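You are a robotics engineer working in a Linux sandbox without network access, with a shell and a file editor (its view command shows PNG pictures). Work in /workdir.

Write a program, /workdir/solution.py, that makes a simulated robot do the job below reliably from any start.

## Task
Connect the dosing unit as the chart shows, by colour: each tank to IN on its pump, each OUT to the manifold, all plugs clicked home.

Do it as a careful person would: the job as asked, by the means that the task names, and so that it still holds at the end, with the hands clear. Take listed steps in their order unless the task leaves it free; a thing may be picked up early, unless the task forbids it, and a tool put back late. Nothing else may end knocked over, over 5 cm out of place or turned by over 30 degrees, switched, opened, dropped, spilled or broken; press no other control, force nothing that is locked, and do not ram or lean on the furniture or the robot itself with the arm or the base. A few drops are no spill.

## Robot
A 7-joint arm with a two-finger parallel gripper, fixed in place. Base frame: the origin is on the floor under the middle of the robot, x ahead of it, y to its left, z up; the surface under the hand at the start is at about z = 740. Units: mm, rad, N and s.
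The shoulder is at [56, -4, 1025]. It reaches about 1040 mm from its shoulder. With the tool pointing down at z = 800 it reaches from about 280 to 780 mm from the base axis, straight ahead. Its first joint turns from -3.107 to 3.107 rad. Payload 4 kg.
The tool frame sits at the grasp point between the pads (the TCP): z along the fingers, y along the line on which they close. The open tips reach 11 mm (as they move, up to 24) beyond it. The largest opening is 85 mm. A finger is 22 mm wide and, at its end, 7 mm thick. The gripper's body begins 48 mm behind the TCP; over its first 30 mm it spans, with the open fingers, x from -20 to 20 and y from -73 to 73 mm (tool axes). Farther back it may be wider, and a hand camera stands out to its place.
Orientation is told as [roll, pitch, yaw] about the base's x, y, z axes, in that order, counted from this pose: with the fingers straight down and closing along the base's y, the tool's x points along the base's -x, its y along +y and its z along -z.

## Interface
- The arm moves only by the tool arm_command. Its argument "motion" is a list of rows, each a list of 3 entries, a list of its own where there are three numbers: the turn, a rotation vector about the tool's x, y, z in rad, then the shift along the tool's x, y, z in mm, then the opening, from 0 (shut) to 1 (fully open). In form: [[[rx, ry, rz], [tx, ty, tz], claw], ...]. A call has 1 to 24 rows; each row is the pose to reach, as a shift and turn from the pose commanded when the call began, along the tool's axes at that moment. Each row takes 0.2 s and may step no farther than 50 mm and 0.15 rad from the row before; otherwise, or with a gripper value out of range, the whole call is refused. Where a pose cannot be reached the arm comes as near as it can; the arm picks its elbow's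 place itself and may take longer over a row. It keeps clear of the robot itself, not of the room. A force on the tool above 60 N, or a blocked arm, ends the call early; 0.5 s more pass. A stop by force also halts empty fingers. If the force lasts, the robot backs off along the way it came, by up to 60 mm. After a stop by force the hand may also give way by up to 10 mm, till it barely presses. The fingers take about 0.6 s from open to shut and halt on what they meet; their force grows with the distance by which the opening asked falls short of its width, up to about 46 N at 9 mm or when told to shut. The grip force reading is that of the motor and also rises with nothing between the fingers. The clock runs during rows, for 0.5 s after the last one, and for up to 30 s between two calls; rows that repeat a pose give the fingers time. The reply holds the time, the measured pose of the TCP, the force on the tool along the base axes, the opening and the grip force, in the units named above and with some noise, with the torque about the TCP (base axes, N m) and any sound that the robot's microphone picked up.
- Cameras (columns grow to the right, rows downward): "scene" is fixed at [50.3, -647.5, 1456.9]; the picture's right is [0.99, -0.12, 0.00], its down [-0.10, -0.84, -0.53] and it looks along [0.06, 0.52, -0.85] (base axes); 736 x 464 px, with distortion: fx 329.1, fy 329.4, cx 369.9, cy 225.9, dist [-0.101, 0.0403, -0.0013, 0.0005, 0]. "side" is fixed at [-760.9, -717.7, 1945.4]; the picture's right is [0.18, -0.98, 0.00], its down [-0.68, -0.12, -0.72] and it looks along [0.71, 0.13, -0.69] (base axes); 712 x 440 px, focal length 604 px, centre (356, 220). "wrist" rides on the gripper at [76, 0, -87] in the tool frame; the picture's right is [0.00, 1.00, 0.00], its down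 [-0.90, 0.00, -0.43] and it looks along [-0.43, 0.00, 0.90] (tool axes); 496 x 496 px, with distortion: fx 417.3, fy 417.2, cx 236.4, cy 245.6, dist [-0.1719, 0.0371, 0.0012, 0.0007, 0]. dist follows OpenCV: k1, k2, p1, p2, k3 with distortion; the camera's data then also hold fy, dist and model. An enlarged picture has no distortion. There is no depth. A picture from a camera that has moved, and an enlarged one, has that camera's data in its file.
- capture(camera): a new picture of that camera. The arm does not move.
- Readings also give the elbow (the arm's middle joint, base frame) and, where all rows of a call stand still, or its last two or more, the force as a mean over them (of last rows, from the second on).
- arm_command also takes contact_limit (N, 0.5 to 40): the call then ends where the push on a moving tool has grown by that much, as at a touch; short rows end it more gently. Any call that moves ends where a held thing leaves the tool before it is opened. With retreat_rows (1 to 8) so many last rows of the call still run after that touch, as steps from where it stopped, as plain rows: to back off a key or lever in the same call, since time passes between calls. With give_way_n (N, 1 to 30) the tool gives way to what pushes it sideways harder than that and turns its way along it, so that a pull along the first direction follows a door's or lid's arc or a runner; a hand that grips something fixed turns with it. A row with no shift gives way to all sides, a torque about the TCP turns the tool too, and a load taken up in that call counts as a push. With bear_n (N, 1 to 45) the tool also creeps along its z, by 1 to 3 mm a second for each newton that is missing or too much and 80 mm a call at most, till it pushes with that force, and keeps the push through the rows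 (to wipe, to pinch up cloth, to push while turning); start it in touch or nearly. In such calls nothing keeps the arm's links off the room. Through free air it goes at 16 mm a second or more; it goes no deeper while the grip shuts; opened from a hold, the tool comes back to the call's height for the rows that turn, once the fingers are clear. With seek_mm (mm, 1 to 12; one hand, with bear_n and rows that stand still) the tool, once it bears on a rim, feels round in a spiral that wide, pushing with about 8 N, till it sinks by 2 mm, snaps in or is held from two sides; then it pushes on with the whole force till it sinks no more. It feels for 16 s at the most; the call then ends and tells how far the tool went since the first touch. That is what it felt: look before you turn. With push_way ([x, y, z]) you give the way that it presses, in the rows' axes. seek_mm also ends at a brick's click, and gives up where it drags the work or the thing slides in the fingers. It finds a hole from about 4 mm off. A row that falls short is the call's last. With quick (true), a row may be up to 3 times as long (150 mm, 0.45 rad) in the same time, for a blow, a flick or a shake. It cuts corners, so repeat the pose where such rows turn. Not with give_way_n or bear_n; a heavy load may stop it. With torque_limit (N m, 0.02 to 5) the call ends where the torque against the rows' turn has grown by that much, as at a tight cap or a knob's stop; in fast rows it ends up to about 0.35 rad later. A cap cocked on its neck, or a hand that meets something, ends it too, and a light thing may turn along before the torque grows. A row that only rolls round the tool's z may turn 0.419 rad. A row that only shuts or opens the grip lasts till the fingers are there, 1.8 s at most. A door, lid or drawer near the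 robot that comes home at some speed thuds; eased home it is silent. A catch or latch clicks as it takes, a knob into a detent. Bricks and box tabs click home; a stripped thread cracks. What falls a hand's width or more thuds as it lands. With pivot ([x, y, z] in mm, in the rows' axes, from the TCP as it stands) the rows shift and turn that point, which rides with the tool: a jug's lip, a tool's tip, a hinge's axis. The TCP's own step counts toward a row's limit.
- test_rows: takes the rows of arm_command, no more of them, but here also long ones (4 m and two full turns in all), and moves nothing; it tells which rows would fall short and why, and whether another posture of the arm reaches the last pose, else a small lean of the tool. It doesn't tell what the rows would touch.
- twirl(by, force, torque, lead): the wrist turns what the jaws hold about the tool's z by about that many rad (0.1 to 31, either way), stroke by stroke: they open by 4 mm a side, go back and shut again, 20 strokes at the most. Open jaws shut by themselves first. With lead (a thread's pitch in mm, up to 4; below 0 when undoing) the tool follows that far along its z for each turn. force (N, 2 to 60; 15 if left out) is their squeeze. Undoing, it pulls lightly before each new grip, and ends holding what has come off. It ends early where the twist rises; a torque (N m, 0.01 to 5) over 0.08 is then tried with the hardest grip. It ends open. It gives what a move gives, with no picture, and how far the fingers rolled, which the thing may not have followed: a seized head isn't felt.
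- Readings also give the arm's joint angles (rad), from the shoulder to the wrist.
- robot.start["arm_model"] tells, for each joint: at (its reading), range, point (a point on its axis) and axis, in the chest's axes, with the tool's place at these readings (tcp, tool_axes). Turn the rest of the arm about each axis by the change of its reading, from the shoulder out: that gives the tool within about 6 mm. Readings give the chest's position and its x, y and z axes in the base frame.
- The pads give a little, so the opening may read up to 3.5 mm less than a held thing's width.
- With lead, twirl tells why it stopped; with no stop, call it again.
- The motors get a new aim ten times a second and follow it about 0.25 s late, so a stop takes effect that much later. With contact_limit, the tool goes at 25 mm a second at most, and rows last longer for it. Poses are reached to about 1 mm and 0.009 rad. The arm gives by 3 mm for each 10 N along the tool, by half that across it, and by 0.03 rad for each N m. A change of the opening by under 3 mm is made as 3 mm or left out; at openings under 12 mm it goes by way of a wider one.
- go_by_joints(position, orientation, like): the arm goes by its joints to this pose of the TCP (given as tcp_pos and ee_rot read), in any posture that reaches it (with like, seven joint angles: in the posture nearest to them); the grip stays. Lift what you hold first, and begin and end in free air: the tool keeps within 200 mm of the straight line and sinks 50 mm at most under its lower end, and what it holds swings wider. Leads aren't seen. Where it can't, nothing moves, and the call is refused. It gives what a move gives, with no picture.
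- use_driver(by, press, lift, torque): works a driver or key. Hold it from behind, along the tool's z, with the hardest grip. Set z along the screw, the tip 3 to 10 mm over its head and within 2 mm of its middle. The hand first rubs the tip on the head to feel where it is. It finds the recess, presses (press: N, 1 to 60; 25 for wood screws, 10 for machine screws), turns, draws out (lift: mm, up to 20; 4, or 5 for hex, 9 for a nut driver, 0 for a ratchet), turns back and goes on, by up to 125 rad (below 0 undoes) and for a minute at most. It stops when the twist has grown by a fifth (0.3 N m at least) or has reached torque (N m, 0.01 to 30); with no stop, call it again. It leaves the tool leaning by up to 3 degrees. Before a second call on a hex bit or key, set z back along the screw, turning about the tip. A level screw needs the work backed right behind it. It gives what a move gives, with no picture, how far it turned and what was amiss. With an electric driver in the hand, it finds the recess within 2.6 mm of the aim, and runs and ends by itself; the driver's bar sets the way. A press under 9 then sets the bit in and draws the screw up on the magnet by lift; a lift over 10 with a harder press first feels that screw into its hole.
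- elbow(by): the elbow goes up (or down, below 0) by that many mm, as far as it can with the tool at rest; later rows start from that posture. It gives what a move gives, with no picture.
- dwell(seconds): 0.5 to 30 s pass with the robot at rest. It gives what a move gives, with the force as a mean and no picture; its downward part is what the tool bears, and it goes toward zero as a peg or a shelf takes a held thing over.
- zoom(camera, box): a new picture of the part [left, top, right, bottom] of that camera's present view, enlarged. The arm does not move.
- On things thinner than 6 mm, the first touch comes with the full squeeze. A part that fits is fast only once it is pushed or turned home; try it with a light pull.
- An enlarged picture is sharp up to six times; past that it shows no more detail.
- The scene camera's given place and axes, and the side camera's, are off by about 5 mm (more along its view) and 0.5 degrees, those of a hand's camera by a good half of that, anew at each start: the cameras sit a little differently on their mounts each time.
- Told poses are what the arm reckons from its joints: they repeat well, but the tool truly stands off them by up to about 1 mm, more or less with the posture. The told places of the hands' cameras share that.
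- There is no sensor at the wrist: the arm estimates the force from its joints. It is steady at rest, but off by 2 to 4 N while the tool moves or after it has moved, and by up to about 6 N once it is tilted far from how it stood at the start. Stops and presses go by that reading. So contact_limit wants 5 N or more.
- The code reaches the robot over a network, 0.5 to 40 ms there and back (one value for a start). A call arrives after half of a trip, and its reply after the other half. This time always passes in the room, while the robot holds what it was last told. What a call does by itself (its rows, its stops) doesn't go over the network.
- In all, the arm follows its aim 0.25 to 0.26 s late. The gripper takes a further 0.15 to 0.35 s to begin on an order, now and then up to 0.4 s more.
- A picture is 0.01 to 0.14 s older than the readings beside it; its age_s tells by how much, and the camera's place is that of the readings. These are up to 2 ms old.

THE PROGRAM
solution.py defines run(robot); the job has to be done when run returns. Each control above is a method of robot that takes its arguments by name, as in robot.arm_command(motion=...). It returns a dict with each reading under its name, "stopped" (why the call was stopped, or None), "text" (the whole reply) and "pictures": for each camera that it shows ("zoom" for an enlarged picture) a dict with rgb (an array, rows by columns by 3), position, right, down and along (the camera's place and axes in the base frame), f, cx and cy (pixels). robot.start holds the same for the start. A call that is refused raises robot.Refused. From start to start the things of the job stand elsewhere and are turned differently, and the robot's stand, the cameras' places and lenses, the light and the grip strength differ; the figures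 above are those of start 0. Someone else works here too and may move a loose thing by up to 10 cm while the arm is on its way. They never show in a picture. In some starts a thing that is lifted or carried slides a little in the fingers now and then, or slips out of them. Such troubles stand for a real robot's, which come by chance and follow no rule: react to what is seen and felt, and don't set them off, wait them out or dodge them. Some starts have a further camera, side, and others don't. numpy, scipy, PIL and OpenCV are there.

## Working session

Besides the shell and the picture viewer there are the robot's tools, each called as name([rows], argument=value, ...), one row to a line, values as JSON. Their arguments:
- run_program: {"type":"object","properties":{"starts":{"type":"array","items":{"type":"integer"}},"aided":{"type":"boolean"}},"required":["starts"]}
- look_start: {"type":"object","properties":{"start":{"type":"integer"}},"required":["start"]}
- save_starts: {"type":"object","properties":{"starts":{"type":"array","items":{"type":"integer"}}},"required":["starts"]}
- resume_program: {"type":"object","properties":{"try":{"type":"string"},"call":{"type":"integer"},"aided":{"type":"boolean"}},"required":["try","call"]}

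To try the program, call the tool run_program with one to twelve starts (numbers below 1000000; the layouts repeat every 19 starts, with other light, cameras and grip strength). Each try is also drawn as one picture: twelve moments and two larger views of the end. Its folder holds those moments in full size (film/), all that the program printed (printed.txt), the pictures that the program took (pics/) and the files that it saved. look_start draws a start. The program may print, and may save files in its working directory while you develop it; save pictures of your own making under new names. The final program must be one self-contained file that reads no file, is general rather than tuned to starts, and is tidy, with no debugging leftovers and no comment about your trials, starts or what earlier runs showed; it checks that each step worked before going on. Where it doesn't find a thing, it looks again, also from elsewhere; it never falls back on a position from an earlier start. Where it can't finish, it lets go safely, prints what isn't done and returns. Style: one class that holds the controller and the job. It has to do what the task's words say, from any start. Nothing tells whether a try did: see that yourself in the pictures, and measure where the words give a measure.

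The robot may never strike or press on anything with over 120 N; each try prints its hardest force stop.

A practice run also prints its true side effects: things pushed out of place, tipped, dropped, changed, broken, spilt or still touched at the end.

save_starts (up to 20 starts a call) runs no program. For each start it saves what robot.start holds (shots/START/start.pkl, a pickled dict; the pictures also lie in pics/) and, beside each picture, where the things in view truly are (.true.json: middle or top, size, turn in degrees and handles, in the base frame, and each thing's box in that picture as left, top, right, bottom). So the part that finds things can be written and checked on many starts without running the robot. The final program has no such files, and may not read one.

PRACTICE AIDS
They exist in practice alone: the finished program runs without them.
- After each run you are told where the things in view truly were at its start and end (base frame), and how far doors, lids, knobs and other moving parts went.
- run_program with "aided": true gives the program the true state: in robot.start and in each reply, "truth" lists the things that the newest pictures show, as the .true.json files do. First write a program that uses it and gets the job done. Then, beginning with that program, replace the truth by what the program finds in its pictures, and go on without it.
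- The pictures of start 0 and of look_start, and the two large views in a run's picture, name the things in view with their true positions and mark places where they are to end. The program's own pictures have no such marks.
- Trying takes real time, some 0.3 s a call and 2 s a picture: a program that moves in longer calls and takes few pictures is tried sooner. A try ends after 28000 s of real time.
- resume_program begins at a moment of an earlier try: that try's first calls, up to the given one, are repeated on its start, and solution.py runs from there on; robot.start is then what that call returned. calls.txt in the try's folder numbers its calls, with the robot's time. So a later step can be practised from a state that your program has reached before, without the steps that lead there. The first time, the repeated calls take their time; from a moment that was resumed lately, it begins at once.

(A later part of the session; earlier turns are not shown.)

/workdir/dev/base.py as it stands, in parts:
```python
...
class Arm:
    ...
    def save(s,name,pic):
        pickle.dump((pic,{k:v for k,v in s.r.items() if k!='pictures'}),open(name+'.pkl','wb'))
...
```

View /workdir/dev/ends038.png

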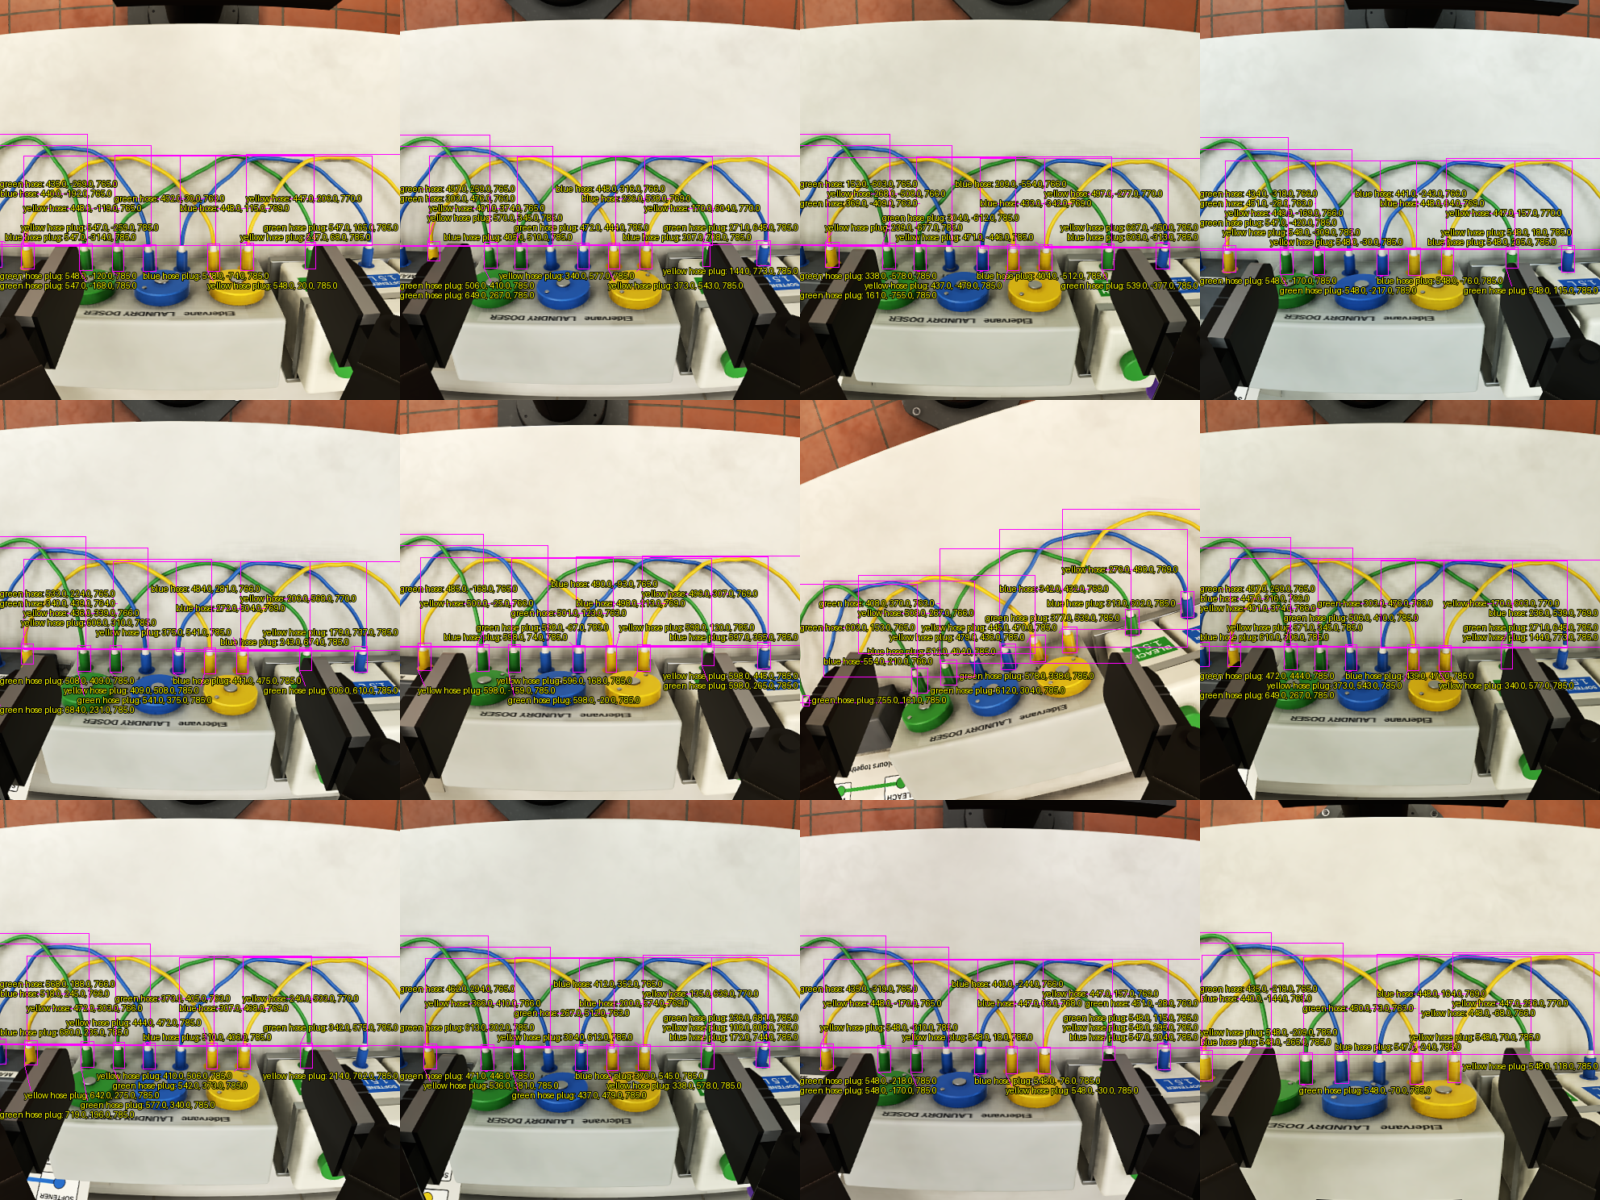

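```bash
cd /workdir && python3 - <<'E'
from PIL import Image
import glob
S=130
M=Image.new('RGB',(12*S,12*S))
for r,d in enumerate(sorted(glob.glob('runs/038_start*'))):
    z=sorted(glob.glob(d+'/pics/*_zoom.png'),key=lambda p:int(p.split('/')[-1].split('_')[0]))[-12:]
    for c,p in enumerate(z):
        M.paste(Image.open(p).convert('RGB').resize((S,S),Image.LANCZOS),(c*S,r*S))
M.save('dev/seats038.png')
E
grep -nE "#" solution.py | grep -iE "start|trial|run [0-9]|earlier|debug|todo" ; grep -nE "open\(|imwrite|imread|pickle|truth|sleep" solution.py; grep -n "^class \|print(" solution.py
```

```text
68:class Trouble(Exception):
73:class Socket:
88:class Plug:
109:class Link:
127:class Hold:
137:class Grip:
212:class DosingJob:
1957:                print(f"Trying again: {trouble}.")
1964:            print("Nothing is connected: the sockets were not found.")
1969:        print(f"Not clicked home: {', '.join(missing)}." if missing else "All twelve plugs are home.")
```

View /workdir/dev/seats038.png

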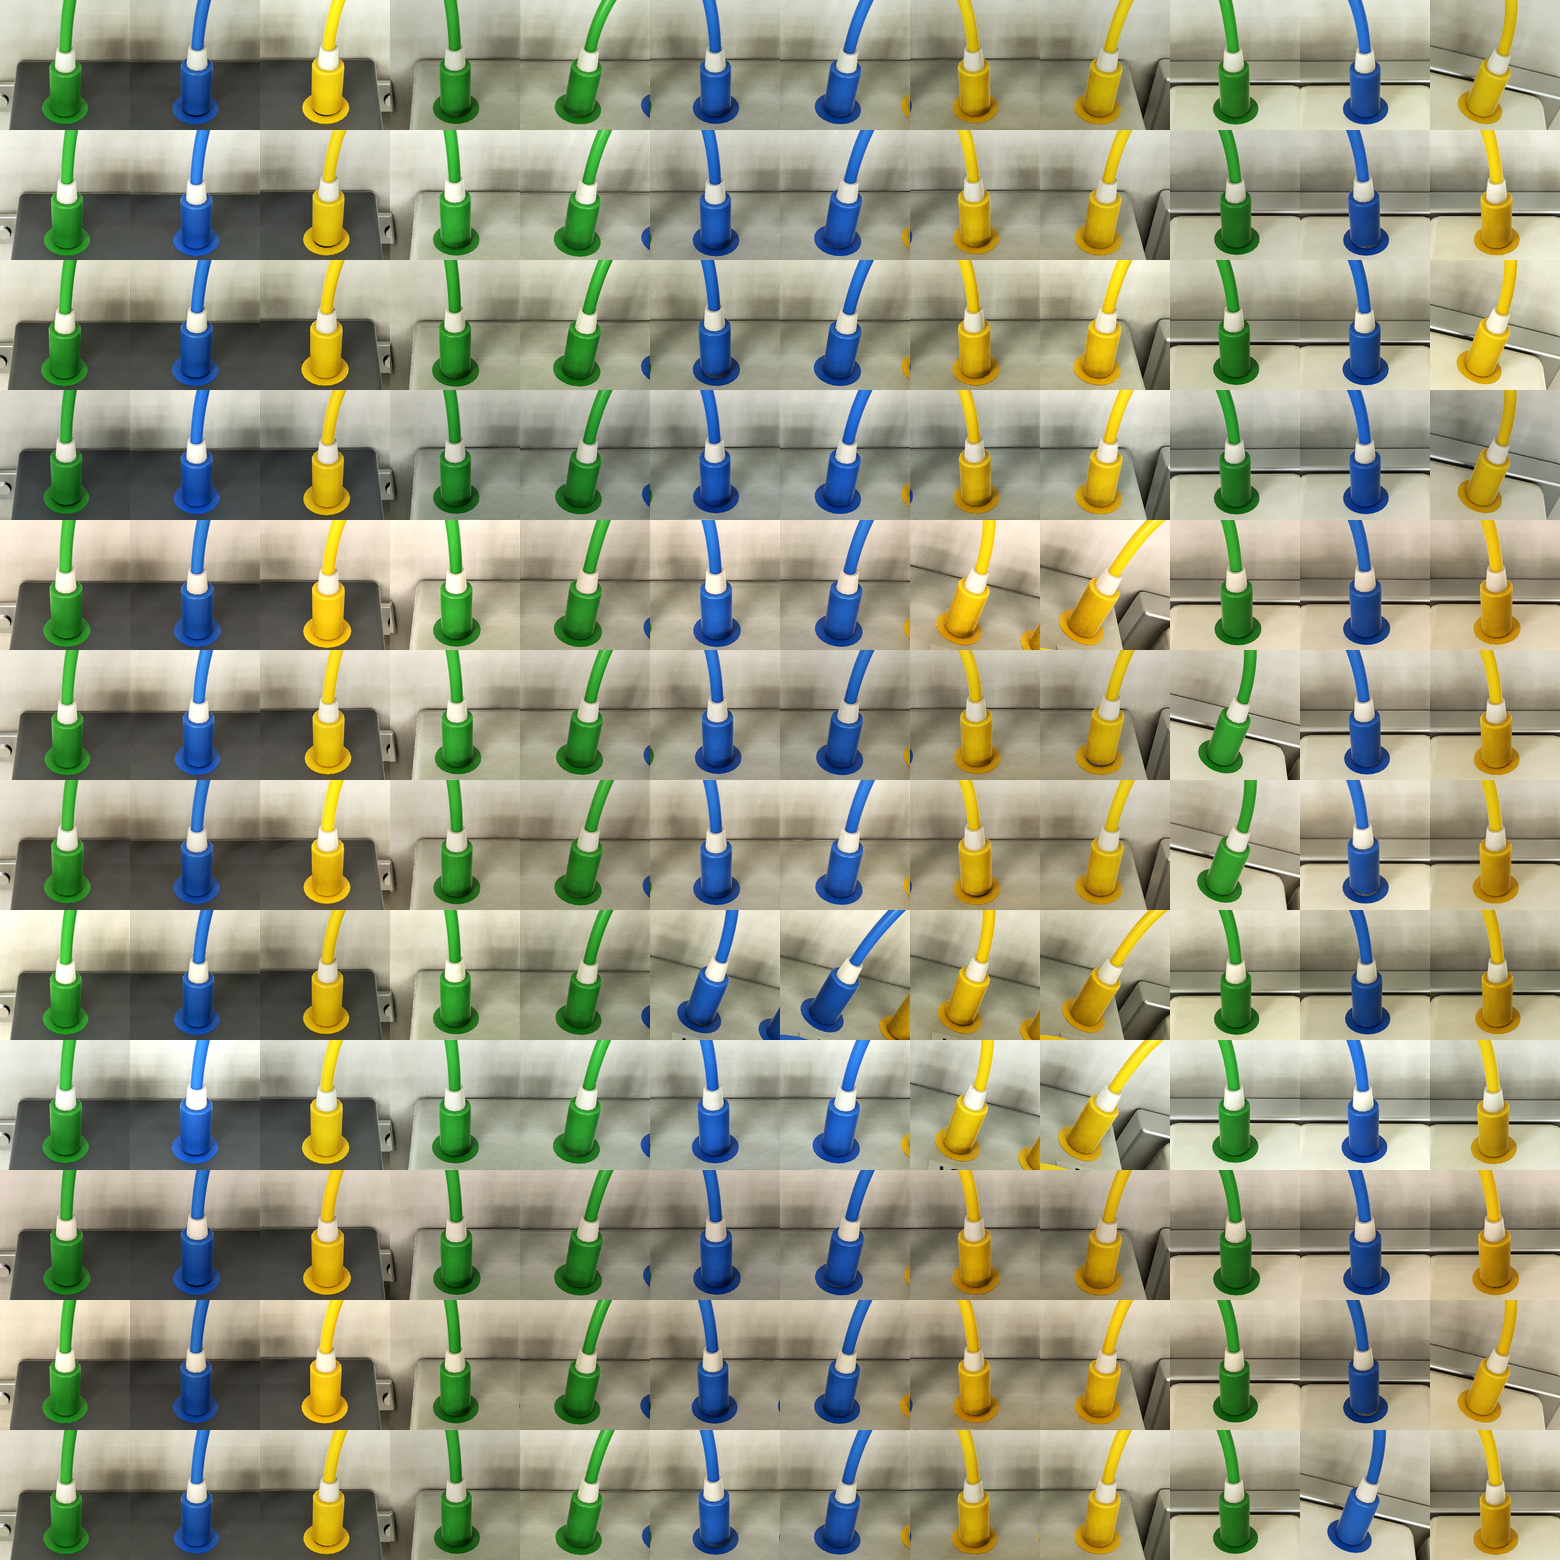

